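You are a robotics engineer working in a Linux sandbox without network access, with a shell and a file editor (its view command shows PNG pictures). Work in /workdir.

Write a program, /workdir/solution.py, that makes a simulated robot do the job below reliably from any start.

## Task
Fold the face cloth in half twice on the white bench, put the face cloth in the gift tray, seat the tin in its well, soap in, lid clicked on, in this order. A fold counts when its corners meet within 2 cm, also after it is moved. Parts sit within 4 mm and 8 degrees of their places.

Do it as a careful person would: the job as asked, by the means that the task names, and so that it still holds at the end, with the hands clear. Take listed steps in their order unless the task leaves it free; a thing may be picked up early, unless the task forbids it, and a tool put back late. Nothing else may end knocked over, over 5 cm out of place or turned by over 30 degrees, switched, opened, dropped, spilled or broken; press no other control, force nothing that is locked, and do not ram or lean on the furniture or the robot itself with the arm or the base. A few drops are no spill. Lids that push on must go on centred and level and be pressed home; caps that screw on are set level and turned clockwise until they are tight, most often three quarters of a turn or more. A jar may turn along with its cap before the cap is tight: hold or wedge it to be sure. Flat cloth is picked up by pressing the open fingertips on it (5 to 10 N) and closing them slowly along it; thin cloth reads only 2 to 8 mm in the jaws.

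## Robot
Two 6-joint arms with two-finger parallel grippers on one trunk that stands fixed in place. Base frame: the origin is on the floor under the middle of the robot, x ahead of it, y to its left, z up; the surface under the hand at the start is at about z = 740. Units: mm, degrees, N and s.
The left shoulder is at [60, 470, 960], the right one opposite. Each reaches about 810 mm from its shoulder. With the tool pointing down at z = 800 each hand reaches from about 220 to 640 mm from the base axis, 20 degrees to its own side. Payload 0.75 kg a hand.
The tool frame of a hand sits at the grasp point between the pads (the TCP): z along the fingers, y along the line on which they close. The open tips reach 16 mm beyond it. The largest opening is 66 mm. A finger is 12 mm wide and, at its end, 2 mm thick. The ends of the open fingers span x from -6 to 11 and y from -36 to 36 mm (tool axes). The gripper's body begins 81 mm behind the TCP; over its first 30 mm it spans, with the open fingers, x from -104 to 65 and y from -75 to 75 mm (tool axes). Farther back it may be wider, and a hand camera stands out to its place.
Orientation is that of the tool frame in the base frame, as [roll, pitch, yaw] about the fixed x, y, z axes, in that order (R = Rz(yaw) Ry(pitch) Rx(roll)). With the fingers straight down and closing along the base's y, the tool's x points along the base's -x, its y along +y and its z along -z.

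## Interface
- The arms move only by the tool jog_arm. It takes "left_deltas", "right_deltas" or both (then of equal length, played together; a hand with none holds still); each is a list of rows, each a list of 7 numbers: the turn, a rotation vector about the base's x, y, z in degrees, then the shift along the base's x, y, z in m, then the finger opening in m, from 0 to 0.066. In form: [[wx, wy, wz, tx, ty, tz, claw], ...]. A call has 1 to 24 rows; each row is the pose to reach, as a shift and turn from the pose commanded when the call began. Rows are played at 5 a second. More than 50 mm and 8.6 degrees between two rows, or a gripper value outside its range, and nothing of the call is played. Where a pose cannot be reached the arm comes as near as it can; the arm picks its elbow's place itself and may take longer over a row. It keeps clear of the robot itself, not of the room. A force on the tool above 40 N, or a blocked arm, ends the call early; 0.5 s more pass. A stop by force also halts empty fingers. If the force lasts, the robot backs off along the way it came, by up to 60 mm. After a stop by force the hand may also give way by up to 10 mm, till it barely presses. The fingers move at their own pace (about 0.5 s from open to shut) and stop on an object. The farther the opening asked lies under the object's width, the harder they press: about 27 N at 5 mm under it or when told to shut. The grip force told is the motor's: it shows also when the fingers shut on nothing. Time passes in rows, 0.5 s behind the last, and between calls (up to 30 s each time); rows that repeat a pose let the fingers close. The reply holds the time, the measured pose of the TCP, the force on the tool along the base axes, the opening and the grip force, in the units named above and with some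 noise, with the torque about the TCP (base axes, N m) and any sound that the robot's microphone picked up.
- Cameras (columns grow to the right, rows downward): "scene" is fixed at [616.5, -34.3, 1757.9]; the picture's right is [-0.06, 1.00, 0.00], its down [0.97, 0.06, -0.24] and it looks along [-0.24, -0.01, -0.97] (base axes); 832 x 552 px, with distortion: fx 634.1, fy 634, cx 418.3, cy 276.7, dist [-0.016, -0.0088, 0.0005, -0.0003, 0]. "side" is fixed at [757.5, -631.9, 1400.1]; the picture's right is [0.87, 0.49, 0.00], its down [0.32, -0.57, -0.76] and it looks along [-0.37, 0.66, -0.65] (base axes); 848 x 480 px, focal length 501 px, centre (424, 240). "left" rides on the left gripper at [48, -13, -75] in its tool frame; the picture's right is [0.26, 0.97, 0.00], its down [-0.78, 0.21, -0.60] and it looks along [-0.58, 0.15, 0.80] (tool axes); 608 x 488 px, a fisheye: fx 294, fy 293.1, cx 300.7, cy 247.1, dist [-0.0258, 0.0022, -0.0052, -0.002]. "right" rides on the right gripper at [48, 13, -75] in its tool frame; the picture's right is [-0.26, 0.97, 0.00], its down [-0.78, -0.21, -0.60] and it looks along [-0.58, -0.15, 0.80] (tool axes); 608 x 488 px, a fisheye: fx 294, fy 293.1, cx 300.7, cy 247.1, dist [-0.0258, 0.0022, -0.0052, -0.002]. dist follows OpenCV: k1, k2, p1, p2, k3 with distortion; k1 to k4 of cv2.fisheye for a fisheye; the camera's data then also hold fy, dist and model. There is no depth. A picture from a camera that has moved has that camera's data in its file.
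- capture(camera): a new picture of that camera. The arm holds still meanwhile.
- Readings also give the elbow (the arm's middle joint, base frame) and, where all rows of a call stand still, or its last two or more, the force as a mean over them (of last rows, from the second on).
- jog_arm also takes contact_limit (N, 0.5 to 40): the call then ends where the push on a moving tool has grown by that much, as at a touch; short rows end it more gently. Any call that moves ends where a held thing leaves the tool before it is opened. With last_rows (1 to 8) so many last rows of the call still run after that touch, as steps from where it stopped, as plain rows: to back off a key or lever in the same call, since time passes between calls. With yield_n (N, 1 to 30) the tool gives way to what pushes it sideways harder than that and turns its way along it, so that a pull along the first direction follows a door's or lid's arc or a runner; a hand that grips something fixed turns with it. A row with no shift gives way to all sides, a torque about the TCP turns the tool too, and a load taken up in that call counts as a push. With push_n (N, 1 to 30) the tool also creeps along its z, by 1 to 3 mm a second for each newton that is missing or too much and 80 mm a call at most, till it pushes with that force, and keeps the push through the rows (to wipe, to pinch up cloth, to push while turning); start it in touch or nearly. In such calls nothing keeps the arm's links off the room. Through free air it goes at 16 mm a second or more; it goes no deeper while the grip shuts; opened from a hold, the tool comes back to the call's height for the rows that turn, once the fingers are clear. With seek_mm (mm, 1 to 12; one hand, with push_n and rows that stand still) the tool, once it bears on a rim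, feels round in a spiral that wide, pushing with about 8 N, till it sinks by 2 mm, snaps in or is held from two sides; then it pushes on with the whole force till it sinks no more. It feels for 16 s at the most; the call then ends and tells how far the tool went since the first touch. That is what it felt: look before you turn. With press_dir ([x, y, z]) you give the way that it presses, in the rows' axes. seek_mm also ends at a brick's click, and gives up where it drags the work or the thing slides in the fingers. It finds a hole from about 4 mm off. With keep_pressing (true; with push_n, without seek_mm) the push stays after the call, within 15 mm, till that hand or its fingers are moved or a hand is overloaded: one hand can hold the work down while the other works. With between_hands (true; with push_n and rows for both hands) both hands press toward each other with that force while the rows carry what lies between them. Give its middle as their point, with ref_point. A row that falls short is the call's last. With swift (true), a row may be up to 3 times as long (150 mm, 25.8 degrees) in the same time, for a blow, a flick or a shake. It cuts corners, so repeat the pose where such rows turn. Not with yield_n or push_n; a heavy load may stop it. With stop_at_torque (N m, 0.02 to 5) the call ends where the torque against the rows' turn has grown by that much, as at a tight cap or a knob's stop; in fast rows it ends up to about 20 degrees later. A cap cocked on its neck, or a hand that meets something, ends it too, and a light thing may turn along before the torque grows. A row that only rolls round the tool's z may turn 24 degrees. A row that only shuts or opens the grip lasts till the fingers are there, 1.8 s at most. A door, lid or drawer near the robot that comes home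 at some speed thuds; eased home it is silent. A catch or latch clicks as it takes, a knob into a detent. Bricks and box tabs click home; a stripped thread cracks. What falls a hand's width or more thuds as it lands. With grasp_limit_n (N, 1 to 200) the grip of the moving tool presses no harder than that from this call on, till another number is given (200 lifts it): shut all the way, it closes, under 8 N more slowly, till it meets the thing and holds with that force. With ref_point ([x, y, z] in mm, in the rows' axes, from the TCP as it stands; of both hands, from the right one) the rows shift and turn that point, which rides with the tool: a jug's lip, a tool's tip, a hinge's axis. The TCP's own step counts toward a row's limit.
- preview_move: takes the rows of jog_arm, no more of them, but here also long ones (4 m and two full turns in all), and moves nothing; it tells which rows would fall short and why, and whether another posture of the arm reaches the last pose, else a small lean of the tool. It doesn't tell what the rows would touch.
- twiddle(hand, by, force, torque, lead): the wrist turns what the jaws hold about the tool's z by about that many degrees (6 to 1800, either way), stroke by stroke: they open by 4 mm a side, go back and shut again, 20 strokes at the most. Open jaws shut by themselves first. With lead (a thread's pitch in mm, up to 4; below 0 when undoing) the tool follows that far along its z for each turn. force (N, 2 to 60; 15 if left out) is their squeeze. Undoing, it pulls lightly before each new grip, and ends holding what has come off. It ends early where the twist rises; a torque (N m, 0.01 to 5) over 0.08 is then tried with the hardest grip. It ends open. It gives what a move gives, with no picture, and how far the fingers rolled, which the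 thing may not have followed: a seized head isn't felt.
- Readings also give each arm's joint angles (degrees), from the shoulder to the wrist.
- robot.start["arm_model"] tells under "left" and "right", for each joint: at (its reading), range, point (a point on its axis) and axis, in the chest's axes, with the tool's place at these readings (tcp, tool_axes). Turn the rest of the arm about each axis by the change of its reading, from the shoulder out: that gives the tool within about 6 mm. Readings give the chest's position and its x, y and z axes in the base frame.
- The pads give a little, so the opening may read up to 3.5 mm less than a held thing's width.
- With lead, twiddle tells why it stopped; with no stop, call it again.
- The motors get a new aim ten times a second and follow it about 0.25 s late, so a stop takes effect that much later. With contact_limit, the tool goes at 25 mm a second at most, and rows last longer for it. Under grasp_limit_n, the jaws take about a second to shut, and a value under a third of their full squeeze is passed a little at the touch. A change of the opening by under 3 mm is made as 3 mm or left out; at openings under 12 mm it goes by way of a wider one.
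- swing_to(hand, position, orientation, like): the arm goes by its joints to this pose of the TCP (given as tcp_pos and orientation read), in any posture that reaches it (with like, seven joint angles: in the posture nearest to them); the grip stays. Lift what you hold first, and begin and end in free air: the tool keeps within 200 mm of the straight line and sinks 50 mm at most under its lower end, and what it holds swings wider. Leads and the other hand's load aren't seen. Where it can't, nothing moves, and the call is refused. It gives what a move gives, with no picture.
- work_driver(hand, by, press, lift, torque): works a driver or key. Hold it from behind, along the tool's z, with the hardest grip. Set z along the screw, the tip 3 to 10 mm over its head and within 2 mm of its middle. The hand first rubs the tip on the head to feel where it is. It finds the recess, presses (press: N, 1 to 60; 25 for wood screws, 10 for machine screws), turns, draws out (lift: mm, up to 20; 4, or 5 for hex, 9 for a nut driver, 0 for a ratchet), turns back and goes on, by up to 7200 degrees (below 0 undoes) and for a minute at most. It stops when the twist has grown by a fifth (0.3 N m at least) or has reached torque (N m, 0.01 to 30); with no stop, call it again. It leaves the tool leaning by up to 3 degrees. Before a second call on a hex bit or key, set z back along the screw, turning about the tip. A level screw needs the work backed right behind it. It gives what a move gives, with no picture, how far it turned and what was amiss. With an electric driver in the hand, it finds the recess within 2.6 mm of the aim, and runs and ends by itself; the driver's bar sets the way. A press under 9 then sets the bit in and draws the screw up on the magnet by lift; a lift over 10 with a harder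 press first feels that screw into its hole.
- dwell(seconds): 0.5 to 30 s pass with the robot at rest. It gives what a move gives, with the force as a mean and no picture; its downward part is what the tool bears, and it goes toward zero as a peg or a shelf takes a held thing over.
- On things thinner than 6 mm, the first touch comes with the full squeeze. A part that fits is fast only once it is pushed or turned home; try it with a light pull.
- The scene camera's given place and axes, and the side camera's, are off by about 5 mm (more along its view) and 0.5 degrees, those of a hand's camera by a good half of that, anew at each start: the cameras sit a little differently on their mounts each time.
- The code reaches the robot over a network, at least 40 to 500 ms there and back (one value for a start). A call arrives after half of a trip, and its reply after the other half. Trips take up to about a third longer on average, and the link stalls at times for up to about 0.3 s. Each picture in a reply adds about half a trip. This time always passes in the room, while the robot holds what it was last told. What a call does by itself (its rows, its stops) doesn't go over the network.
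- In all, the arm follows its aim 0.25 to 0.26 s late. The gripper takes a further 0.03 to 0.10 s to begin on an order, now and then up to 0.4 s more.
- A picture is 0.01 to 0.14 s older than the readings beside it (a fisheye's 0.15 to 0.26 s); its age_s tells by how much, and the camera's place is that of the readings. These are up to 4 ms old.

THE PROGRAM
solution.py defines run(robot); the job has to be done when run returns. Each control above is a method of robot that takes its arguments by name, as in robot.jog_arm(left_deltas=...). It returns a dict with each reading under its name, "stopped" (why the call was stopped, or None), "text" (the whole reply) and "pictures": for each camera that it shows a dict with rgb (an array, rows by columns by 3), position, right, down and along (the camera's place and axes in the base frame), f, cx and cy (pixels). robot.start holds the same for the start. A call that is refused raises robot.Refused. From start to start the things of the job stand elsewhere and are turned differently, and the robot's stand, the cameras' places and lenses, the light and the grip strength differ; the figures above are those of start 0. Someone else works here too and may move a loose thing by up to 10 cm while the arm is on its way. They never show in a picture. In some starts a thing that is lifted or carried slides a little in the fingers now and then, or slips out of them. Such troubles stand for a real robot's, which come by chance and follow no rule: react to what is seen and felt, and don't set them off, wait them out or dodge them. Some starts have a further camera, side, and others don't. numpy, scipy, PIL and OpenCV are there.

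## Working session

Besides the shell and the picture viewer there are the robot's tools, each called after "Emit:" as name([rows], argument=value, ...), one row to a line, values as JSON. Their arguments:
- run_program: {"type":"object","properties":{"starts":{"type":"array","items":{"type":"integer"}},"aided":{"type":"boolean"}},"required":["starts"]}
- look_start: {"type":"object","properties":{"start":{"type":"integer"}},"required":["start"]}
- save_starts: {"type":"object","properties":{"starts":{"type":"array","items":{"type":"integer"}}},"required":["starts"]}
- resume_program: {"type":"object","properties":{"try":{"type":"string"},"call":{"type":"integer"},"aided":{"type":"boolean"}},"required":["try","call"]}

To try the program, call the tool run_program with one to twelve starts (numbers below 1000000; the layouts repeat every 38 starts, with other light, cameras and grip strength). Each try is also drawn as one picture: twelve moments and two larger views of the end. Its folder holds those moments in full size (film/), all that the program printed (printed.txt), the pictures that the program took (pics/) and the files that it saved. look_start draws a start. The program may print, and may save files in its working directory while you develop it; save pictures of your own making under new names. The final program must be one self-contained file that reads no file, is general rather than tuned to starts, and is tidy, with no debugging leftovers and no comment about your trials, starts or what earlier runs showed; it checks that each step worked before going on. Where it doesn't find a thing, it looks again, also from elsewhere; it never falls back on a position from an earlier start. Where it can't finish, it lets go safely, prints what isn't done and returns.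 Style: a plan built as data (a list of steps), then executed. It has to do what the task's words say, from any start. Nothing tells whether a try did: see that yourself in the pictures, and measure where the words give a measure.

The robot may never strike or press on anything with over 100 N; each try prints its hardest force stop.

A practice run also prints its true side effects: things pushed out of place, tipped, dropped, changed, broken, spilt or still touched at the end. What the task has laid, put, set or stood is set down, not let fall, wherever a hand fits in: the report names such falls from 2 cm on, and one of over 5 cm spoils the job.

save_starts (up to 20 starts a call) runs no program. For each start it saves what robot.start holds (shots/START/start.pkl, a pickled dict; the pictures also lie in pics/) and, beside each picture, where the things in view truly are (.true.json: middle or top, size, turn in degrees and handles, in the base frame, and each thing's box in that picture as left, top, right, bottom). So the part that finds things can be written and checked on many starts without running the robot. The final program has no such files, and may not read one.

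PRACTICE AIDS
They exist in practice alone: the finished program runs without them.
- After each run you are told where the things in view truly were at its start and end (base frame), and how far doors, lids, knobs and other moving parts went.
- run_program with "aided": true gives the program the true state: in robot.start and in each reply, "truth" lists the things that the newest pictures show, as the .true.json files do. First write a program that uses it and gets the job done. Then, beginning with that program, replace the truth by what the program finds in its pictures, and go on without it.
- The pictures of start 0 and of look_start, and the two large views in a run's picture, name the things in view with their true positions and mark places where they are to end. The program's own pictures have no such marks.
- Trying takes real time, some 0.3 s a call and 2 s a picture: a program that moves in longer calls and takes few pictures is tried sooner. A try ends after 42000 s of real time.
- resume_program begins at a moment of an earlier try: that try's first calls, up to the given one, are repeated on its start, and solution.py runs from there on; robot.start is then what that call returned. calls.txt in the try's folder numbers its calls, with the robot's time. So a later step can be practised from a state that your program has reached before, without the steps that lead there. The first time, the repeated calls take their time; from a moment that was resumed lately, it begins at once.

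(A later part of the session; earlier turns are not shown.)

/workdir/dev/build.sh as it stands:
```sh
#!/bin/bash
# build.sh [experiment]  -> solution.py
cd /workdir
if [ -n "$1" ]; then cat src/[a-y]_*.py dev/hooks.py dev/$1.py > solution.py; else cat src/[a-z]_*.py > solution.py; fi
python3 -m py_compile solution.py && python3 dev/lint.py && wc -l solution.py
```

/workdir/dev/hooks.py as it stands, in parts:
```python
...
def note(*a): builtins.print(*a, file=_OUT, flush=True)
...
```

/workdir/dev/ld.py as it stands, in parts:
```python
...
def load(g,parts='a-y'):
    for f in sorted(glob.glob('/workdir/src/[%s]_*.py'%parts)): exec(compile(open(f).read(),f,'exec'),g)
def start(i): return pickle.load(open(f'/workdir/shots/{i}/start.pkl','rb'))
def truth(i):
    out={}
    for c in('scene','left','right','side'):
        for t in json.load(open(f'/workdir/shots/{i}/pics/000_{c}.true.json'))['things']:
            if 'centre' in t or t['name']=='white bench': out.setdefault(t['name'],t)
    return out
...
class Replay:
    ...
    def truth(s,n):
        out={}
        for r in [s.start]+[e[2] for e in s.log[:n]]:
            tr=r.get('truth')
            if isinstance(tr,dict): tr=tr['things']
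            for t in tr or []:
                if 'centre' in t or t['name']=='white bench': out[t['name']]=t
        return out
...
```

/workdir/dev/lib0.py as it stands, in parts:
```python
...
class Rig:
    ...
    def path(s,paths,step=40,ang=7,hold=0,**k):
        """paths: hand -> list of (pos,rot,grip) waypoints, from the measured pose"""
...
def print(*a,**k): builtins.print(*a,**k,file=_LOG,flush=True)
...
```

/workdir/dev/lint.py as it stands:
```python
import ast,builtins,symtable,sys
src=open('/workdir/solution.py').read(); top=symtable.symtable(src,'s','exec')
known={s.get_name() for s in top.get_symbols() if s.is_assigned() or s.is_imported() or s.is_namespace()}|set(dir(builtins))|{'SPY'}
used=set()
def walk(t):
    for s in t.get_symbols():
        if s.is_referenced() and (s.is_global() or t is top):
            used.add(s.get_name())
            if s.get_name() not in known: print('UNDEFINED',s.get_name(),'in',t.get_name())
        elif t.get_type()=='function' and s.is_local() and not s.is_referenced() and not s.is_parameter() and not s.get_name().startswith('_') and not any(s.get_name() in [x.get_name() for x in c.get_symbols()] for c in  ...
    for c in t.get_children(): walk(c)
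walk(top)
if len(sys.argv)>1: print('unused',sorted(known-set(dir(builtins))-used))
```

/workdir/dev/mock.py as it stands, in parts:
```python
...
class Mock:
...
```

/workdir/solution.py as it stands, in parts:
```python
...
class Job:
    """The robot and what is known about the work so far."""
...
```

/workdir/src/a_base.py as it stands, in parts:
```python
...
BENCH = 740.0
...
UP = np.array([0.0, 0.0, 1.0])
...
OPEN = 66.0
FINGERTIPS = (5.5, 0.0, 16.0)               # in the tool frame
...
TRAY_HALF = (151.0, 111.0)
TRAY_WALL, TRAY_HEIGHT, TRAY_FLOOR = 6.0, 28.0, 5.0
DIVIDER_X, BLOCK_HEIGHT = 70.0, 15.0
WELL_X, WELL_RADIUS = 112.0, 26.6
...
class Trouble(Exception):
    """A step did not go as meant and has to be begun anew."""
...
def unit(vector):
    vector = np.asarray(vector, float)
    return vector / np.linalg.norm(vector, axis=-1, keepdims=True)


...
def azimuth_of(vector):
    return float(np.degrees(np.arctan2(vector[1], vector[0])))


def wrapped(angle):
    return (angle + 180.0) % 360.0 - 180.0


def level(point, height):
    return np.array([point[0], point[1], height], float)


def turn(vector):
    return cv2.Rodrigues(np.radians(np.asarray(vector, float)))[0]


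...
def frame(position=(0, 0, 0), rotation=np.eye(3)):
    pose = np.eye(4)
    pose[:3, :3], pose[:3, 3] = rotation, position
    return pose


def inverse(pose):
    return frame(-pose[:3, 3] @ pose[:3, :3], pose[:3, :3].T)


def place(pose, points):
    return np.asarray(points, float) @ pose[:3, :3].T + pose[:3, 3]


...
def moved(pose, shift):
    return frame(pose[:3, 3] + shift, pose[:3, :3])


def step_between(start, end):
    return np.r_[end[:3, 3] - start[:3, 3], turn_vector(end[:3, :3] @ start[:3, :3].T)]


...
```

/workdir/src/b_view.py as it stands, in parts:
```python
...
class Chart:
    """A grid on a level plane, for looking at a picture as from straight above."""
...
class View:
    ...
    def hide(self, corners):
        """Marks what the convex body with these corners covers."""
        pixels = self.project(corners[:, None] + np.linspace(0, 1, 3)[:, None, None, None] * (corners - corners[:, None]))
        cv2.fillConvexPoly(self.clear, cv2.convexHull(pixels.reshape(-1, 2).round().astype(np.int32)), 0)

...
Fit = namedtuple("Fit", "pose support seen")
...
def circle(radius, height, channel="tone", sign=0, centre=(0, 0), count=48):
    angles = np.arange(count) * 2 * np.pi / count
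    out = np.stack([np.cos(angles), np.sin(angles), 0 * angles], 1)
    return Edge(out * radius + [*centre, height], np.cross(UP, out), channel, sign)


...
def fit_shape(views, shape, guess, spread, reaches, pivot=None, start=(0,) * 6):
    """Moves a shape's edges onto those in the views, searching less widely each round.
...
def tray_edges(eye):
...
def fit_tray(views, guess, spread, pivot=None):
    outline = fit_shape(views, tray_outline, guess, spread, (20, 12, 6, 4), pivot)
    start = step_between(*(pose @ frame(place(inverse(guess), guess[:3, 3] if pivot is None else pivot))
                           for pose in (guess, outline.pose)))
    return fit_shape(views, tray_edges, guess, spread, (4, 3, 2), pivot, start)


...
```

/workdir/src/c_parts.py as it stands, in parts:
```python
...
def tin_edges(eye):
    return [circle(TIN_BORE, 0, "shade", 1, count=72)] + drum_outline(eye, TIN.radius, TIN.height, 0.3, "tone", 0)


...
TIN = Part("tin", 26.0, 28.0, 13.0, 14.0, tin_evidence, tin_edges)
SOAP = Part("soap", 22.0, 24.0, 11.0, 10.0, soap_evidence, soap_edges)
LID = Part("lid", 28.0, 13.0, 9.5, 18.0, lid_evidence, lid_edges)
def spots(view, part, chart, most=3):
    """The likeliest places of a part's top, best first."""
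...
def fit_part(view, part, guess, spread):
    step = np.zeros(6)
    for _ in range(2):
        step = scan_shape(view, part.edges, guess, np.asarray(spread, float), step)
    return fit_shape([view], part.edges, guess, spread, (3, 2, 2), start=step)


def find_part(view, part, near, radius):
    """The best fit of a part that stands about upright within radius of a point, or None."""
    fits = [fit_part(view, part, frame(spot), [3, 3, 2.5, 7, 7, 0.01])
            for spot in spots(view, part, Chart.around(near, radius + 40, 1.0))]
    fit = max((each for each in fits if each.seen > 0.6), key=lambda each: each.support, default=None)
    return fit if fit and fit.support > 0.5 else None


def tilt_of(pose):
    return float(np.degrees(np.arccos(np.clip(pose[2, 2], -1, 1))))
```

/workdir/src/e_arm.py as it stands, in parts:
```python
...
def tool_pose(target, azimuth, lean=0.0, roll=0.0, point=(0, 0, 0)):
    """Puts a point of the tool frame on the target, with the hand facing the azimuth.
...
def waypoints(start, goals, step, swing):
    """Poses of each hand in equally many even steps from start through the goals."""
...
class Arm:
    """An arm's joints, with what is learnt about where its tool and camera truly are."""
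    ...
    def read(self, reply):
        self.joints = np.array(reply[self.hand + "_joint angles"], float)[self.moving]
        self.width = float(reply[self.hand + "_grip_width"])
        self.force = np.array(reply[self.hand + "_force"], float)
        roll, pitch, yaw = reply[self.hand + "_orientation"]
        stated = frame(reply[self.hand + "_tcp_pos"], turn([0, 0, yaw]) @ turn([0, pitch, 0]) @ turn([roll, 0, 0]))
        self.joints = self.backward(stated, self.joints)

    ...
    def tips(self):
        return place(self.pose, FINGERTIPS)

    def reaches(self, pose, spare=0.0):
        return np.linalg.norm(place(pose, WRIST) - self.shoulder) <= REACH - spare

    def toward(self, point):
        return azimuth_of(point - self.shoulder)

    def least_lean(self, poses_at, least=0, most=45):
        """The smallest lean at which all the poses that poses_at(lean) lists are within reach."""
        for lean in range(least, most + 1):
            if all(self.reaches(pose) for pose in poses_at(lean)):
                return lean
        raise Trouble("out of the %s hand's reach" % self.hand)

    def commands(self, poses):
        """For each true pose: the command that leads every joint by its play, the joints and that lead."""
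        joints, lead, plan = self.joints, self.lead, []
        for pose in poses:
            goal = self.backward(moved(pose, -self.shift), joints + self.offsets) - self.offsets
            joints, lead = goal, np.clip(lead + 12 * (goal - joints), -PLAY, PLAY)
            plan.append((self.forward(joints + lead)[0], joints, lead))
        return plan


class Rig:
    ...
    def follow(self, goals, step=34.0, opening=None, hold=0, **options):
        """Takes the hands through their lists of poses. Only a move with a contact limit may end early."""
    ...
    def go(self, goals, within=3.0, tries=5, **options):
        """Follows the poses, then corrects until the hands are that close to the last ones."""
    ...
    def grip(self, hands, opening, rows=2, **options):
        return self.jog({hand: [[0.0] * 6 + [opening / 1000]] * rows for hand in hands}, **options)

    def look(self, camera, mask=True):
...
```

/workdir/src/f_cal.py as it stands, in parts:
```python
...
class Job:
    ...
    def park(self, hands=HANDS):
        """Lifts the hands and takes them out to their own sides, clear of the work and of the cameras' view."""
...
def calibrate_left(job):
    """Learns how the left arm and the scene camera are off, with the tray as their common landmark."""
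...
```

```bash
cd /workdir; cat > dev/t40.py <<'E'
import sys; sys.path.insert(0,'/workdir/dev')
from ld import *
G={}; load(G); globals().update(G)
for i in range(38):
    t=truth(i); s=start(i); a=Arm('left',s)
    tr=t['gift tray']; T=frame(level(tr['centre'],740),turn(UP*tr['yaw'])); w=place(T,(112,0,0))
    out='%2d well %4d %4d r%3d az%4d y%4d |'%(i,w[0],w[1],np.linalg.norm((w-a.shoulder)[:2]),a.toward(w),tr['yaw']+90)
    for n in('soap tin','round soap','soap tin lid'):
        if n in t:
            c=np.array(t[n]['centre']); loc=place(inverse(T),c); gap=np.linalg.norm(np.maximum(np.abs(loc[:2])-TRAY_HALF,0))
            oth=min(np.linalg.norm((np.array(t[m]['centre'])-c)[:2]) for m in('soap tin','round soap','soap tin lid') if m!=n and m in t)
            out+=' %3d %3d z%d t%2d r%3d g%3d o%3d|'%(c[0],c[1],c[2]-740,t[n]['tilt'],np.linalg.norm((c-a.shoulder)[:2]),gap,oth)
        else: out+=' none |'
    print(out)
print(a.shoulder,a.limits)
E
python3 dev/t40.py
```

```text
 0 well  559   98 r622 az -36 y  -5 | 330 313 z20 t 0 r312 g136 o113| 366 205 z18 t 0 r404 g 90 o 89| 318 130 z12 t10 r426 g132 o 89|
 1 well  532   57 r627 az -41 y   0 | 289 269 z20 t 0 r304 g132 o117| 316 155 z18 t 0 r405 g105 o117| 293  33 z12 t11 r495 g128 o124|
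 2 well  547  188 r562 az -30 y  -5 | 366 395 z20 t 0 r315 g 87 o 90| 366 305 z18 t 0 r347 g 79 o 90| 340 192 z12 t 0 r394 g 95 o115|
 3 well  546   88 r617 az -38 y -15 | 311 336 z18 t10 r284 g179 o142| 366 205 z18 t 0 r405 g 92 o101| 332 109 z12 t 0 r452 g100 o101|
 4 well  564  199 r572 az -28 y   0 | 352 421 z20 t 0 r296 g101 o116| 366 305 z18 t 0 r347 g 87 o116| 331 190 z12 t11 r389 g122 o120|
 5 well  626  178 r637 az -27 y   2 | 409 383 z20 t 0 r359 g 99 o 90| 404 293 z18 t 0 r387 g107 o 90| 399 203 z12 t 0 r431 g115 o 90|
 6 well  569   87 r637 az -36 y  -4 | 333 311 z20 t 0 r315 g140 o111| 366 205 z18 t 0 r404 g 99 o111| 315 105 z11 t10 r445 g143 o112|
 7 well  546   80 r623 az -38 y  -9 | 363 273 z20 t 0 r361 g100 o 90| 361 183 z18 t 0 r415 g 88 o 90| 316  55 z10 t 8 r487 g114 o135|
 8 well  582   79 r652 az -36 y   7 | 286 289 z16 t12 r289 g157 o114| 351 195 z18 t 0 r400 g104 o 92| 317 109 z12 t 0 r442 g149 o 92|
 9 well  517  206 r528 az -30 y  -1 | 289 445 z19 t13 r230 g121 o142| 316 305 z18 t 0 r304 g 91 o127| 274 185 z11 t 9 r356 g131 o127|
10 well  573   90 r638 az -36 y   0 | 324 330 z20 t 0 r298 g138 o131| 366 205 z18 t 0 r404 g 96 o 93| 343 114 z12 t 0 r454 g119 o 93|
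11 well  565   95 r629 az -36 y   4 | 325 339 z20 t 0 r295 g112 o140| 366 205 z18 t 0 r404 g 80 o 90| 366 115 z12 t 0 r468 g 86 o 90|
12 well  568  147 r601 az -32 y  -6 | 366 345 z20 t 0 r330 g110 o 90| 366 255 z18 t 0 r373 g101 o 86| 332 175 z12 t 0 r401 g126 o 86|
13 well  522  196 r537 az -30 y  -6 | 283 389 z20 t 0 r237 g147 o 81| 313 313 z18 t 0 r297 g109 o 81| 292 196 z12 t 0 r359 g117 o118|
14 well  636  180 r645 az -26 y   7 | 375 446 z19 t12 r315 g120 o146| 416 305 z18 t 0 r392 g 92 o 93| 383 217 z12 t 0 r410 g136 o 93|
15 well  584   99 r642 az -35 y   5 | 332 336 z20 t 0 r303 g120 o106| 349 231 z18 t 0 r375 g112 o 90| 347 141 z12 t 0 r436 g122 o 90|
16 well  548   85 r622 az -38 y -12 | 366 295 z20 t 0 r352 g111 o 90| 366 205 z18 t 0 r405 g 92 o 87| 317 132 z11 t10 r424 g125 o 87|
17 well  530   44 r634 az -42 y   0 | 291 289 z20 t 0 r293 g128 o136| 316 155 z18 t 0 r405 g103 o 77| 300  79 z12 t 0 r458 g119 o 77|
18 well  643  177 r653 az -26 y   5 | 391 443 z20 t 0 r332 g119 o128| 410 316 z18 t 0 r382 g109 o128| 388 181 z11 t 9 r437 g143 o136|
19 well  546   95 r613 az -37 y  -2 | 325 294 z20 t 0 r318 g116 o 87| 359 213 z18 t 0 r394 g 80 o 87| 340  73 z12 t11 r485 g 94 o141|
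20 well  614   84 r675 az -34 y  16 | 312 326 z19 t13 r290 g125 o118| 355 216 z18 t 0 r389 g102 o 90| 351 126 z12 t 0 r450 g131 o 90|
21 well  544  233 r538 az -26 y -15 | 313 427 z19 t13 r256 g162 o 91| 361 349 z18 t 0 r324 g 95 o 91| 306 267 z11 t 9 r319 g127 o 98|
22 well  545  135 r589 az -34 y  -5 | 339 369 z20 t 0 r296 g114 o123| 361 247 z18 t 0 r374 g 82 o123| 337 126 z12 t11 r441 g 95 o123|
23 well  546  101 r610 az -37 y   0 | 311 321 z18 t10 r291 g124 o119| 364 214 z18 t 0 r397 g 71 o 84| 316 144 z12 t11 r414 g119 o 84|
24 well  549  130 r596 az -34 y   3 | 318 389 z19 t13 r270 g107 o142| 366 255 z18 t 0 r374 g 66 o 81| 352 175 z12 t 0 r415 g 84 o 81|
25 well  557   89 r626 az -37 y  -2 | 333 354 z18 t 9 r296 g122 o152| 366 205 z18 t 0 r404 g 84 o 95| 318 123 z12 t10 r432 g129 o 95|
26 well  565  176 r584 az -30 y  -1 | 337 445 z20 t 0 r278 g121 o111| 355 335 z18 t 0 r324 g101 o111| 335 206 z12 t11 r381 g119 o130|
27 well  539  108 r601 az -37 y   1 | 314 293 z18 t11 r309 g111 o102| 366 205 z18 t 0 r404 g 61 o 89| 346 118 z12 t 0 r453 g 82 o 89|
28 well  547  135 r590 az -34 y  -7 | 313 328 z18 t11 r290 g145 o 90| 366 255 z18 t 0 r374 g 83 o 90| 366 165 z12 t 0 r432 g 72 o 90|
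29 well  550   93 r618 az -37 y  -8 | 301 266 z18 t10 r315 g160 o103| 350 175 z18 t 0 r413 g 98 o 90| 344  85 z12 t 0 r478 g 92 o 90|
30 well  492  247 r487 az -27 y   1 | 282 424 z20 t 0 r226 g 96 o 76| 316 355 z18 t 0 r280 g 64 o 76| 275 254 z12 t 0 r304 g106 o109|
31 well  510  131 r563 az -36 y  -3 | 284 339 z20 t 0 r259 g125 o 77| 307 265 z18 t 0 r321 g 98 o 77| 301 175 z12 t 0 r381 g100 o 90|
32 well  585  203 r589 az -26 y  -1 | 312 419 z18 t10 r257 g165 o126| 366 305 z18 t 0 r347 g109 o126| 344 152 z10 t 8 r426 g130 o154|
33 well  571  182 r587 az -29 y   4 | 341 411 z20 t 0 r287 g103 o102| 348 309 z18 t 0 r329 g103 o 90| 343 219 z12 t 0 r378 g114 o 90|
34 well  547   97 r613 az -37 y  -5 | 348 319 z20 t 0 r325 g106 o115| 366 205 z18 t 0 r404 g 78 o115| 335  85 z11 t10 r473 g 99 o123|
35 well  601  135 r636 az -31 y  -2 | 355 372 z17 t 8 r310 g143 o131| 416 255 z18 t 0 r416 g 78 o131| 380 107 z10 t 7 r484 g108 o152|
36 well  563  109 r620 az -35 y   2 | 294 304 z17 t11 r287 g151 o108| 356 215 z18 t 0 r390 g 93 o108| 308  87 z10 t 7 r456 g145 o136|
37 well  557   32 r662 az -41 y  -7 | 346 227 z20 t 0 r375 g122 o 74| 366 155 z18 t 0 r439 g 93 o 74| 333  16 z10 t 8 r529 g109 o142|
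[ 60.  469.8 960. ] [[-175.  175.]
 [-104.   70.]
 [   2.  178.]
 [-175.  175.]
 [-105.  126.]
 [-175.  175.]]
```

```bash
cd /workdir
python3 - <<'E'
import re
p='/workdir/src/e_arm.py'; s=open(p).read()
s=s.replace('''    def commands(self, poses):''','''    def margin(self, goals):
        """By how many degrees the joints stay clear of their stops, and the wrist of being straight, on the way."""
        if not all(self.reaches(pose) for pose in goals):
            return -90.0
        joints = np.array([entry[1] for entry in self.commands(waypoints({0: self.pose}, {0: goals}, 60, 12)[0])])
        return min((joints - self.limits[:, 0]).min(), (self.limits[:, 1] - joints).min(), np.abs(joints[:, 4]).min() - 12)

    def commands(self, poses):''')
open(p,'w').write(s)
E
cat > src/h_pack.py <<'E'


# ---------------------------------------------------------------- packing the tin

DOWN = [0, 0, -1]
TIN_TOP = TRAY_FLOOR + TIN.height
# Above the bench: the part's top when it is in place, and the rim that its foot has to clear on the way there.
SEATS = {"tin": (TIN_TOP, BLOCK_HEIGHT), "soap": (TRAY_FLOOR + 1 + SOAP.height, TIN_TOP), "lid": (TIN_TOP + 1, TIN_TOP)}


def righting(pose):
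    """The least turn that stands the pose's z axis upright."""
    return turn(unit(np.cross(pose[:3, 2], UP) + 1e-12) * tilt_of(pose))


def hull_of(part, pose):
    ring = circle(part.radius + 2, 1.5, count=10).points
    return place(pose, np.vstack([ring, ring - UP * (part.height + 3)]))


def well_point(job, height):
    return level(place(job.tray, (WELL_X, 0, 0)), BENCH + height)


def well_azimuth(job):
    """The way the left hand faces at the well."""
    square = azimuth_of(job.tray[:3, 0]) + 90
    return square + np.clip(wrapped(job.rig.left.toward(well_point(job, 0)) - square), -45, 45)


def grasp_pose(part, pose, azimuth, lean):
    return frame(pose[:3, 3], righting(pose).T) @ tool_pose(-UP * part.depth, azimuth, lean, point=FINGERTIPS)


def holding(held, top, azimuth):
    """The tool pose that has the held part upright with its top at this point."""
    rotation = righting(held)
    rotation = turn(UP * (azimuth + 90 - azimuth_of(rotation[:, 1]))) @ rotation
    return frame(top - rotation @ held[:3, 3], rotation)


def best_azimuth(job, part, pose, lean, obstacles):
    """The way to face a part that suits the arm's joints and leaves the fingers room."""
    arm = job.rig.left

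    def merit(swing):
        grasp = grasp_pose(part, pose, arm.toward(pose[:3, 3]) + swing, lean)
        fingers = place(grasp, [(5, side * 37, z) for side in (-1, 1) for z in (16, 0)])
        room = np.linalg.norm(obstacles[:, None, :2] - fingers[:, :2], axis=2).min()
        return min(arm.margin([moved(grasp, UP * 90), grasp]), 18) + 2 * min(room, 14) - abs(swing) / 15

    return arm.toward(pose[:3, 3]) + max(range(-100, 101, 20), key=merit)


def spot_part(job, part, lean):
    """Finds a part from afar and makes sure of it from close above. Returns its pose and the way the hand faces."""
    rig, arm = job.rig, job.rig.left
    job.park()
    scene = rig.look("scene")
    places = {each.name: spots(scene, each, Chart(BENCH + each.height + 3, 2.0), 4) for each in (TIN, SOAP, LID)}
    note("spots", places)
    walls = place(job.tray, np.vstack([edge.points for edge in tray_edges(UP)[5:]]))
    for spot in places[part.name]:
        others = [circle(26, 0).points + found[0] for found in places.values() if found and np.linalg.norm(found[0] - spot) > 40]
        azimuth = best_azimuth(job, part, frame(spot), lean, np.vstack([walls] + others))
        above = moved(grasp_pose(part, frame(spot), azimuth, lean), UP * 85)
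        if arm.margin([above]) < -10:
            continue
        rig.follow({"left": [above]}, step=44, opening=OPEN, hold=2)
        fit = find_part(rig.look("left"), part, spot, 60)
        probe(job, "spot", (part.name, fit))
        if fit:
            return fit.pose, azimuth
    raise Trouble("the %s was not found" % part.name)


def fetch(job, part):
    """Picks a part up with the lean that the hand needs at the well. Returns its pose in the tool frame."""
    rig, arm = job.rig, job.rig.left
    lean = 3 + arm.least_lean(lambda lean: [tool_pose(well_point(job, height), well_azimuth(job), lean, point=FINGERTIPS)
                                            for height in (15, 90)], 15)
    pose, azimuth = spot_part(job, part, lean)
    for _ in range(3):
        rig.go({"left": [moved(grasp_pose(part, pose, azimuth, lean), pose[:3, 2] * (part.depth + 14))]}, within=2, hold=2)
        fit = fit_part(rig.look("left"), part, pose, [3, 3, 2, 3, 3, 0.01])
        probe(job, "hover", (part.name, fit))
        if fit.support < 0.5:
            raise Trouble("the %s has moved" % part.name)
        pose, before = fit.pose, pose
        if np.linalg.norm(pose[:3, 3] - before[:3, 3]) < 3:
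            break
    rig.go({"left": [grasp_pose(part, pose, azimuth, lean)]}, within=1.5, step=8, hold=1)
    rig.grip(["left"], 0, grasp_limit_n=part.squeeze)
    held = inverse(arm.pose) @ pose
    probe(job, "gripped", (part.name, Fit(pose, 1, 1)))
    if abs(arm.width - 2 * part.radius) > 5:
        rig.grip(["left"], OPEN)
        raise Trouble("the %s was missed" % part.name)
    return held


def in_hand(job, view, part, held):
    """Where the part now sits in the fingers. The view is masked where the part covers it."""
    arm = job.rig.left
    fit = fit_part(view, part, arm.pose @ held, [2, 2, 2.5, 4, 4, 0.01])
    probe(job, "held", (part.name, fit))
    if fit.support < 0.5 or abs(arm.width - 2 * part.radius) > 6:
        raise Trouble("the %s has slipped" % part.name)
    view.hide(hull_of(part, fit.pose))
    return inverse(arm.pose) @ fit.pose


def track_well(job, view, part):
    """Brings the tray's pose up to date from a close view of the well, or of the tin in it."""
    top = np.array([WELL_X, 0, TIN_TOP])

    def goal(eye):
        if part is TIN:
            return [circle(WELL_RADIUS, BLOCK_HEIGHT, centre=(WELL_X, 0), count=120)]
        return [edge._replace(points=edge.points + top) for edge in tin_edges(eye - top)]

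    fit = fit_shape([view], lambda eye: tray_edges(eye) + goal(eye), job.tray, [4, 4, 2, 0.7, 0.7, 1.5],
                    (16, 10, 6, 4, 3, 2), well_point(job, BLOCK_HEIGHT))
    check = fit_shape([view], goal, fit.pose, [0.3] * 3 + [0.01] * 3, (2,))
    probe(job, "well", (fit, check))
    if fit.support < 0.45:
        return None
    return fit.pose


def bring_to_well(job, part, held):
    """Carries the part round the cloth and centres it just above its seat. Returns its pose in the tool frame."""
    rig, arm = job.rig, job.rig.left
    rim = SEATS[part.name][1]
    lifted = level(place(arm.pose, held[:3, 3]), BENCH + 48 + part.height)
    beside = level(place(job.tray, (WELL_X - 20, -TRAY_HALF[1] - 30, 0)), lifted[2])
    facing = azimuth_of(arm.pose[:3, 1]) - 90
    rig.follow({"left": [holding(held, lifted, facing)]}, step=14)
    rig.follow({"left": [holding(held, beside, well_azimuth(job)),
                         holding(held, well_point(job, max(rim + 22, 42) + part.height), well_azimuth(job))]}, step=26, hold=2)
    for _ in range(6):
        view = rig.look("left")
        held = in_hand(job, view, part, held)
        tray = track_well(job, view, part)
        if tray is None:
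            raise Trouble("the well is not where it was")
        job.tray = frame(level(tray[:3, 3], BENCH), turn(UP * azimuth_of(tray[:3, 0])))
        top = place(tray, (WELL_X, 0, rim)) + UP * (part.height + 5)
        gap = step_between(arm.pose, holding(held, top, well_azimuth(job)))
        miss = top - place(arm.pose, held[:3, 3])
        note("miss", miss, gap)
        if np.hypot(*miss[:2]) < 0.9 and abs(miss[2]) < 3 and tilt_of(arm.pose @ held) < 2.5:
            break
        rig.follow({"left": [holding(held, top, well_azimuth(job))]}, step=10, hold=2)
    return held, top


def let_go(job, part):
    rig, arm = job.rig, job.rig.left
    rig.grip(["left"], min(2 * part.radius + 7, OPEN), 3)
    probe(job, "opened", (part.name, None))
    rig.follow({"left": [moved(arm.pose, UP * 20)]}, step=7)
    rig.go({"left": [tool_pose(well_point(job, 75), well_azimuth(job), max(lean_of(arm.pose), 20), point=FINGERTIPS)]},
           within=8, opening=OPEN, hold=2)


def lean_of(pose):
    return 180 - tilt_of(pose)


def seated(job, part):
    """How far the part's top is from its place, by the left camera: sideways, upward and in tilt."""
    view = job.rig.look("left")
    fit = find_part(view, part, well_point(job, SEATS[part.name][0]), 20)
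    if fit:
        view.hide(hull_of(part, fit.pose))
    tray = fit_tray([view], job.tray, [4, 4, 2, 0.7, 0.7, 1.5], well_point(job, BLOCK_HEIGHT))
    probe(job, "seated", (part.name, fit, tray))
    if fit:
        pose = inverse(tray.pose) @ fit.pose
        print(part.name, np.round(pose[:3, 3] - (WELL_X, 0, SEATS[part.name][0]), 1), round(tilt_of(pose), 1), end=" ")


def press_down(job, force, opening=0.0, rows=6, **options):
    return job.rig.grip(["left"], opening, rows, push_n=force, press_dir=DOWN, **options)


def seat_tin(job):
    rig, arm = job.rig, job.rig.left
    held, top = bring_to_well(job, TIN, fetch(job, TIN))
    rig.follow({"left": [moved(arm.pose, -UP * 6)]}, step=3)
    note(press_down(job, 9, seek_mm=5)["text"])
    probe(job, "pushed", ("tin", Fit(arm.pose @ held, 1, 1)))
    press_down(job, 1)
    let_go(job, TIN)
    seated(job, TIN)


def add_soap(job):
    rig, arm = job.rig, job.rig.left
    held, top = bring_to_well(job, SOAP, fetch(job, SOAP))
    sink = arm.tips[2] - (top[2] - SOAP.height - 5) - 2.5
    rig.go({"left": [moved(arm.pose, -UP * sink)]}, within=2, tries=2, step=5, hold=1)
    probe(job, "pushed", ("soap", Fit(arm.pose @ held, 1, 1)))
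    let_go(job, SOAP)
    seated(job, SOAP)


def close_tin(job):
    rig, arm = job.rig, job.rig.left
    held, top = bring_to_well(job, LID, fetch(job, LID))
    rig.follow({"left": [moved(arm.pose, -UP * 6)]}, step=3)
    note(press_down(job, 10, seek_mm=4)["text"])
    probe(job, "pushed", ("lid", Fit(arm.pose @ held, 1, 1)))
    press_down(job, 1)
    let_go(job, LID)
    seated(job, LID)
    touch = tool_pose(well_point(job, TIN_TOP + 6), well_azimuth(job), lean_of(arm.pose), point=FINGERTIPS)
    rig.go({"left": [moved(touch, UP * 10)]}, within=1.5, opening=0, hold=1)
    rig.follow({"left": [touch]}, step=4)
    note(press_down(job, 28, rows=15)["text"])
    probe(job, "pressed", ("lid", None))
    press_down(job, 1, rows=8)
    let_go(job, LID)
    seated(job, LID)
E
cat > dev/x9.py <<'E'
NAMES={'tin':'soap tin','soap':'round soap','lid':'soap tin lid'}
def probe(job,tag,data=None):
    rig=job.rig; arm=rig.left
    SPY.extra.setdefault('probe',[]).append((tag,len(SPY.log),arm.pose,arm.width,[tuple(d) if isinstance(d,Fit) else d for d in data],dict(SPY.truth)))
    t=SPY.truth['gift tray']; T=SPY.W@frame(level(t['centre'],740),turn(UP*t['yaw']))
    if tag=='well':
        f,c=data; note('## well',place(f.pose,(112,0,15))-place(T,(112,0,15)),'sup %.2f seen %.2f | %.2f %.2f'%(f.support,f.seen,c.support,c.seen)); return
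    name,f=data[:2]; t=SPY.truth[NAMES[name]]; h={'tin':28,'soap':24,'lid':13}[name]; c=place(SPY.W,t['centre'])
    note('##',tag,name,'true',c,'tilt',t['tilt'],'in tray',place(inverse(T),c+UP*h/2),'tips-top',arm.tips-c-UP*h/2,'q',arm.joints.round(),
         *(['fit-true',place(f.pose,(0,0,-h/2))-c,'tilt %.1f sup %.2f seen %.2f'%(tilt_of(f.pose),f.support,f.seen)] if f else ['nofit']))
def experiment(job):
    calibrate_left(job); t=SPY.truth['gift tray']; SPY.W=frame(job.tray[:3,3]-level(t['centre'],740))
    for step in (seat_tin,add_soap,close_tin):
        for k in range(2):
            try: step(job); break
            except Trouble as e:
                print(e); note('!!',e); job.rig.grip(['left'],OPEN)
    job.park(); job.rig.look('scene')
E
dev/build.sh x9; cat dev/m8.py
```

```text
1329 solution.py
import sys,json,traceback; sys.path.insert(0,'/workdir/dev'); from mock import *
import os; os.chdir('/tmp')
G={}; exec(open('/workdir/solution.py').read(),G); globals().update({k:v for k,v in G.items() if k[0]!='_'})
G['probe']=G['note']=lambda *a,**k:None
def rect(c,w,h,az=0):
    P=[c+heading(az)*a*w/2+heading(az+90)*b*h/2 for a,b in((-1,1),(-1,-1),(1,-1),(1,1),(-1,1))]
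    return np.vstack([np.linspace(p,q,int(np.linalg.norm(q-p)),endpoint=False) for p,q in zip(P,P[1:])])
for n in map(int,sys.argv[1:]) if sys.argv[1:] else range(38):
    m=Mock(G,n); job=Job(m)
    try:
        job.park(); job.scene=job.rig.look('scene'); job.tray=find_tray(job.scene,[15,15,8,.5,.5,5]).pose
        T=json.load(open('/workdir/shots/%d/pics/000_scene.true.json'%n))['things']
        pts=np.vstack([np.array(t['centre'])-[0,30,0] for t in T if 'centre' in t and t['name'] in('soap tin','soap tin lid','round soap')]+[np.array(t['centre'])-[0,135,0] for t in T if 'centre' in t and t['name']=='tin board']+[place(job.tray,(151,-111,0))])
        G['clutter']=lambda v:pts
        C=np.array([t for t in T if t['name']=='face cloth'][0]['own_corners'],float); o0=rect(C.mean(0),303,303,(azimuth_of(C[1]-C[0])+45)%90-45)
        e,r=bench_edges(job.scene,o0); ll=max(min(20,pts[:,1].min()-30),r+320); far=max(e+190,460)
        o1=rect(np.array([far-76,ll-151,743]),152,302); o2=rect(np.array([far-76,ll-76,743]),152,152)
        G['cloth_outline']=lambda v,h=3:o1; G['cloth_end']=lambda *a:0
        for f,o in((fold_away,o0),(fold_across,o1),(lambda j:[(P.update(press3=5,cx=40,cy=48,az=0,late=0,keep=0),P.update(VARIANTS[v]),pleat(j,False)) for v in range(6)],o2),(lambda j:[(P.update(press3=5,cx=40,cy=48,az=0,late=0,keep=0),P.update(VARIANTS[v]),pleat(j,True)) for v in range(6)],rect(place(job.tray,(COMPARTMENT_X,0,10)),152,152,azimuth_of(job.tray[:3,0])+90))):
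            job.survey_cloth=lambda h=3,o=o:(job.park(),o)[1]; f(job)
        print('%d:%d,%d'%(n,e,ll),m.worst[:1] or '',end=' ')
    except Exception: print('\n',n,[l.strip()[17:60] for l in traceback.format_exc().split("\n") if "line" in l][1:3],traceback.format_exc().split('\n')[-2])
```

```bash
cd /workdir; cat > dev/m9.py <<'E'
import sys,json,traceback,time; sys.path.insert(0,'/workdir/dev'); from mock import *
from ld import truth
import os; os.chdir('/tmp')
G={}; exec(open('/workdir/solution.py').read(),G); globals().update({k:v for k,v in G.items() if k[0]!='_'})
G['probe']=G['note']=lambda *a,**k:None
for n in map(int,sys.argv[1:]) if sys.argv[1:] else range(38):
    m=Mock(G,n); job=Job(m); t=truth(n); t0=time.time()
    try:
        job.tray=frame(level(t['gift tray']['centre'],740),turn(UP*t['gift tray']['yaw']))
        def true(part):
            x=t[{'tin':'soap tin','soap':'round soap','lid':'soap tin lid'}[part.name]]
            return frame(x['centre'],turn([0,-x['tilt'],0]))@frame(UP*part.height/2)
        G['spots']=lambda v,p,c,k:[level(true(p)[:3,3],c.origin[2])]
        G['find_part']=lambda v,p,near,r:Fit(true(p),1,1); G['fit_part']=lambda v,p,g,s:Fit(g,1,1)
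        G['track_well']=lambda j,v,p:j.tray; G['seated']=lambda *a:None
        jog=m.jog_arm; out=[]
        def jog2(**k):
            r=jog(**k)
            if 'left_deltas' in k and k['left_deltas'][-1][6]==0: r['left_grip_width']=2*cur.radius
            if 'grasp_limit_n' in k: a=job.rig.left; out.append('%s az%d l%d q4 %d q5 %d'%(cur.name,azimuth_of(a.pose[:3,1])-90,lean_of(a.pose),a.joints[3],a.joints[4]))
            return r
        m.jog_arm=jog2
        for cur,f in((TIN,seat_tin),(SOAP,add_soap),(LID,close_tin)): f(job)
        print(n,out,'t%d'%m.time,m.calls,'%.0fs'%(time.time()-t0),len(m.worst),m.worst[:1] or '')
    except Exception: print('\n',n,[l.strip()[17:60] for l in traceback.format_exc().split("\n") if "line" in l][1:4],traceback.format_exc().split('\n')[-2])
E
python3 dev/m9.py 0 8 9 13 14 20 21 30 31 37; nproc
```

```text
0 ['tin az-110 l18 q4 31 q5 35', 'soap az-101 l18 q4 29 q5 35', 'lid az-113 l16 q4 21 q5 24'] t140 104 3s 0 
8 ['tin az-99 l25 q4 89 q5 18', 'soap az-103 l25 q4 43 q5 35', 'lid az-114 l25 q4 40 q5 38'] t143 104 2s 0 
9 ['tin az72 l24 q4 -73 q5 24', 'soap az-112 l18 q4 32 q5 34', 'lid az6 l27 q4 -56 q5 31'] t137 104 2s 14 [(9, 'left', 0, 5, -2, 24, [287.0, 445.0, 775.0])]
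13 ['tin az59 l17 q4 -37 q5 30', 'soap az-112 l17 q4 33 q5 34', 'lid az10 l18 q4 -35 q5 30'] t136 104 2s 0 
14 ['tin az-63 l30 q4 85 q5 24', 'soap az-85 l23 q4 40 q5 34', 'lid az-98 l23 q4 39 q5 35'] t140 104 2s 0 
20 ['tin az-90 l33 q4 97 q5 28', 'soap az-100 l31 q4 55 q5 37', 'lid az-109 l31 q4 49 q5 40'] t144 104 2s 17 [(9, 'left', 0, 5, -1, 28, [310.0, 330.0, 782.0])]
21 ['tin az-89 l22 q4 69 q5 20', 'soap az-102 l18 q4 31 q5 36', 'lid az-120 l15 q4 36 q5 22'] t140 104 3s 0 
30 ['tin az68 l17 q4 -38 q5 29', 'soap az-104 l17 q4 34 q5 33', 'lid az-125 l18 q4 34 q5 33'] t140 104 3s 0 
31 ['tin az-110 l17 q4 35 q5 31', 'soap az-119 l18 q4 31 q5 36', 'lid az-110 l18 q4 32 q5 32'] t141 104 3s 0 
37 ['tin az-100 l27 q4 49 q5 34', 'soap az-105 l27 q4 42 q5 39', 'lid az-99 l26 q4 32 q5 24'] t142 104 3s 0 
2
```

```bash
cd /workdir; python3 - <<'E'
p='/workdir/src/e_arm.py'; s=open(p).read()
s=s.replace('''        return min((joints - self.limits[:, 0]).min(), (self.limits[:, 1] - joints).min(), np.abs(joints[:, 4]).min() - 12)''','''        stops = np.minimum(joints - self.limits[:, 0], self.limits[:, 1] - joints).min()
        return min(2 * stops - 16, np.abs(joints[:, 4]).min() - 12)''')
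open(p,'w').write(s)
E
dev/build.sh x9; python3 dev/m9.py 0 9 20 14 8 37
```

```text
1330 solution.py
0 ['tin az-110 l18 q4 31 q5 35', 'soap az-101 l18 q4 29 q5 35', 'lid az-113 l16 q4 21 q5 24'] t140 104 3s 0 
9 ['tin az72 l24 q4 -73 q5 24', 'soap az-112 l18 q4 32 q5 34', 'lid az6 l27 q4 -56 q5 31'] t137 104 2s 14 [(9, 'left', 0, 5, -2, 24, [287.0, 445.0, 775.0])]
20 ['tin az-90 l33 q4 97 q5 28', 'soap az-100 l31 q4 55 q5 37', 'lid az-109 l31 q4 49 q5 40'] t144 104 2s 17 [(9, 'left', 0, 5, -1, 28, [310.0, 330.0, 782.0])]
14 ['tin az-63 l30 q4 85 q5 24', 'soap az-85 l23 q4 40 q5 34', 'lid az-98 l23 q4 39 q5 35'] t140 104 3s 0 
8 ['tin az-99 l25 q4 89 q5 18', 'soap az-103 l25 q4 43 q5 35', 'lid az-114 l25 q4 40 q5 38'] t143 104 2s 0 
37 ['tin az-100 l27 q4 49 q5 34', 'soap az-105 l27 q4 42 q5 39', 'lid az-99 l26 q4 32 q5 24'] t142 104 3s 0 
```

Emit:
run_program(starts=[0,9,20,37], aided=true)

```text
start 0: the program ran to its end; ended at 186 s after 124 calls; force stops 0; side effects: none; picture: runs/018_start0/film.png
truly, at the start (base frame, mm): face cloth middle [528.0, -172.0, 743.0], its own corners [[333.0, -66.0, 743.0], [420.0, -355.0, 743.0], [712.0, -274.0, 743.0], [626.0, 15.0, 743.0]], 100% lying open; white bench top [680.0, 190.0, 740.0], turned -90.0 degrees; gift tray top [572.0, 247.0, 745.0], turned -95.0 degrees; gift tray middle [569.0, 210.0, 754.0], turned -95.0 degrees; soap tin middle [330.0, 313.0, 760.0], turned -129.0 degrees; round soap middle [366.0, 205.0, 758.0], turned 90.0 degrees; soap tin lid middle [318.0, 130.0, 752.0], turned -172.0 degrees; tin board middle [366.0, 205.0, 743.0], turned -90.0 degrees; folded yellow t-shirt middle [504.0, 556.0, 775.0], turned -89.0 degrees
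truly, at the end (base frame, mm): face cloth middle [528.0, -172.0, 743.0], its own corners [[333.0, -66.0, 743.0], [420.0, -355.0, 743.0], [712.0, -274.0, 743.0], [626.0, 15.0, 743.0]], 100% lying open; white bench top [680.0, 190.0, 740.0], turned -90.0 degrees; gift tray top [570.0, 247.0, 745.0], turned -95.0 degrees; gift tray middle [566.0, 210.0, 754.0], turned -95.0 degrees; soap tin middle [555.0, 99.0, 759.0], turned -60.0 degrees; round soap middle [555.0, 97.0, 760.0], turned 147.0 degrees; soap tin lid middle [554.0, 96.0, 775.0], turned -104.0 degrees; folded yellow t-shirt middle [504.0, 556.0, 775.0], turned -89.0 degrees; folded yellow t-shirt middle [521.0, 561.0, 755.0], turned -91.0 degrees; shirt board middle [510.0, 560.0, 743.0], turned -90.0 degrees; tin board middle [366.0, 205.0, 743.0], turned -90.0 degrees
tin [0.8 2.2 0. ] 0.2 the soap has moved
soap [4.6 8.9 0.7] 9.7 lid [0.9 9.  7.8] 17.4 lid [ 4.3 -2.8  8. ] 15.0

start 9: the program ran to its end; ended at 108 s after 67 calls; force stops 0; side effects: gift tin is still touched; picture: runs/018_start9/film.png
truly, at the start (base frame, mm): face cloth middle [456.0, -69.0, 743.0], its own corners [[299.0, 87.0, 743.0], [300.0, -215.0, 743.0], [604.0, -219.0, 743.0], [602.0, 83.0, 743.0]], 100% lying open; white bench top [630.0, 290.0, 740.0], turned -90.0 degrees; gift tray top [520.0, 356.0, 745.0], turned -91.0 degrees; gift tray middle [519.0, 318.0, 754.0], turned -91.0 degrees; soap tin middle [289.0, 445.0, 759.0], turned -29.0 degrees; round soap middle [316.0, 305.0, 758.0], turned 90.0 degrees; soap tin lid middle [274.0, 185.0, 751.0], turned -123.0 degrees; tin board middle [316.0, 305.0, 743.0], turned -90.0 degrees; folded yellow t-shirt middle [453.0, 656.0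, 775.0], turned -89.0 degrees; folded yellow t-shirt middle [470.0, 661.0, 755.0], turned -91.0 degrees; shirt board middle [460.0, 660.0, 743.0], turned -90.0 degrees
truly, at the end (base frame, mm): face cloth middle [456.0, -69.0, 743.0], its own corners [[299.0, 87.0, 743.0], [300.0, -215.0, 743.0], [604.0, -219.0, 743.0], [602.0, 83.0, 743.0]], 100% lying open; white bench top [630.0, 290.0, 740.0], turned -90.0 degrees; gift tray top [522.0, 356.0, 745.0], turned -91.0 degrees; gift tray middle [522.0, 318.0, 754.0], turned -91.0 degrees; soap tin middle [342.0, 479.0, 955.0], turned 80.0 degrees; round soap middle [342.0, 478.0, 956.0], turned -153.0 degrees; soap tin lid middle [274.0, 185.0, 751.0], turned -123.0 degrees; folded yellow t-shirt middle [453.0, 656.0, 775.0], turned -89.0 degrees; tin board middle [316.0, 305.0, 743.0], turned -90.0 degrees; folded yellow t-shirt middle [470.0, 661.0, 755.0], turned -91.0 degrees; shirt board middle [460.0, 660.0, 743.0], turned -90.0 degrees
tin [ 0.8  0.8 -0.1] 0.5 the lid was not found
the lid was not found

start 20: the program ran to its end; ended at 167 s after 115 calls; force stops 0; side effects: none; picture: runs/018_start20/film.png
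truly, at the start (base frame, mm): face cloth middle [559.0, -143.0, 743.0], its own corners [[406.0, 17.0, 743.0], [400.0, -285.0, 743.0], [703.0, -296.0, 743.0], [709.0, 6.0, 743.0]], 100% lying open; white bench top [680.0, 190.0, 740.0], turned -90.0 degrees; gift tray top [574.0, 229.0, 745.0], turned -74.0 degrees; gift tray middle [584.0, 192.0, 754.0], turned -74.0 degrees; soap tin middle [312.0, 326.0, 759.0], turned -169.0 degrees; round soap middle [355.0, 216.0, 758.0], turned 87.0 degrees; soap tin lid middle [351.0, 126.0, 752.0], turned 87.0 degrees; tin board middle [355.0, 216.0, 743.0], turned -93.0 degrees; folded yellow t-shirt middle [503.0, 556.0, 775.0], turned -89.0 degrees; folded yellow t-shirt middle [520.0, 561.0, 755.0], turned -91.0 degrees; shirt board middle [510.0, 560.0, 743.0], turned -90.0 degrees
truly, at the end (base frame, mm): face cloth middle [559.0, -143.0, 743.0], its own corners [[406.0, 17.0, 743.0], [400.0, -285.0, 743.0], [703.0, -296.0, 743.0], [709.0, 6.0, 743.0]], 100% lying open; white bench top [680.0, 190.0, 740.0], turned -90.0 degrees; gift tray top [540.0, 272.0, 745.0], turned -78.0 degrees; gift tray middle [548.0, 235.0, 754.0], turned -78.0 degrees; soap tin middle [572.0, 126.0, 759.0], turned -119.0 degrees; round soap middle [571.0, 125.0, 760.0], turned 157.0 degrees; soap tin lid middle [583.0, 120.0, 775.0], turned -174.0 degrees; folded yellow t-shirt middle [503.0, 556.0, 775.0], turned -89.0 degrees; folded yellow t-shirt middle [520.0, 561.0, 755.0], turned -91.0 degrees; shirt board middle [510.0, 560.0, 743.0], turned -90.0 degrees; tin board middle [355.0, 216.0, 743.0], turned -93.0 degrees
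tin [-0.8  0.7  0.2] 0.2 soap [ 1.2  0.5 -1.8] 1.6 lid [ 4.8 -0.3  7.8] 13.8 lid [-47.2   2.1  10.7] 24.4

start 37: the program ran to its end; ended at 233 s after 105 calls; force stops 0; side effects: gift tin on the floor; picture: runs/018_start37/film.png
truly, at the start (base frame, mm): face cloth middle [532.0, -252.0, 743.0], its own corners [[369.0, -102.0, 743.0], [382.0, -403.0, 743.0], [686.0, -396.0, 743.0], [672.0, -95.0, 743.0]], 100% lying open; white bench top [680.0, 140.0, 740.0], turned -90.0 degrees; gift tray top [575.0, 181.0, 745.0], turned -97.0 degrees; gift tray middle [571.0, 144.0, 754.0], turned -97.0 degrees; soap tin middle [346.0, 227.0, 760.0], turned 19.0 degrees; round soap middle [366.0, 155.0, 758.0], turned 90.0 degrees; soap tin lid middle [333.0, 16.0, 750.0], turned 111.0 degrees; tin board middle [366.0, 155.0, 743.0], turned -90.0 degrees
truly, at the end (base frame, mm): face cloth middle [532.0, -252.0, 743.0], its own corners [[369.0, -102.0, 743.0], [382.0, -403.0, 743.0], [686.0, -396.0, 743.0], [672.0, -95.0, 743.0]], 100% lying open; white bench top [680.0, 140.0, 740.0], turned -90.0 degrees; gift tray top [561.0, 195.0, 745.0], turned -97.0 degrees; gift tray middle [556.0, 158.0, 754.0], turned -97.0 degrees; soap tin middle [-9.0, 311.0, 14.0], turned 121.0 degrees; round soap middle [-413.0, 603.0, 22.0], turned -153.0 degrees; soap tin lid middle [540.0, 28.0, 761.0], turned 167.0 degrees; folded yellow t-shirt middle [504.0, 506.0, 775.0], turned -89.0 degrees; folded yellow t-shirt middle [521.0, 511.0, 755.0], turned -91.0 degrees; shirt board middle [510.0, 510.0, 743.0], turned -90.0 degrees; tin board middle [366.0, 155.0, 743.0], turned -90.0 degrees
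tin [ 1.3  0.1 -0. ] 0.2 the soap has slipped
the soap was not found
lid [ 1.2  0.8 -6.1] 2.2 lid [18.2  0.4 -5.8] 0.4
```

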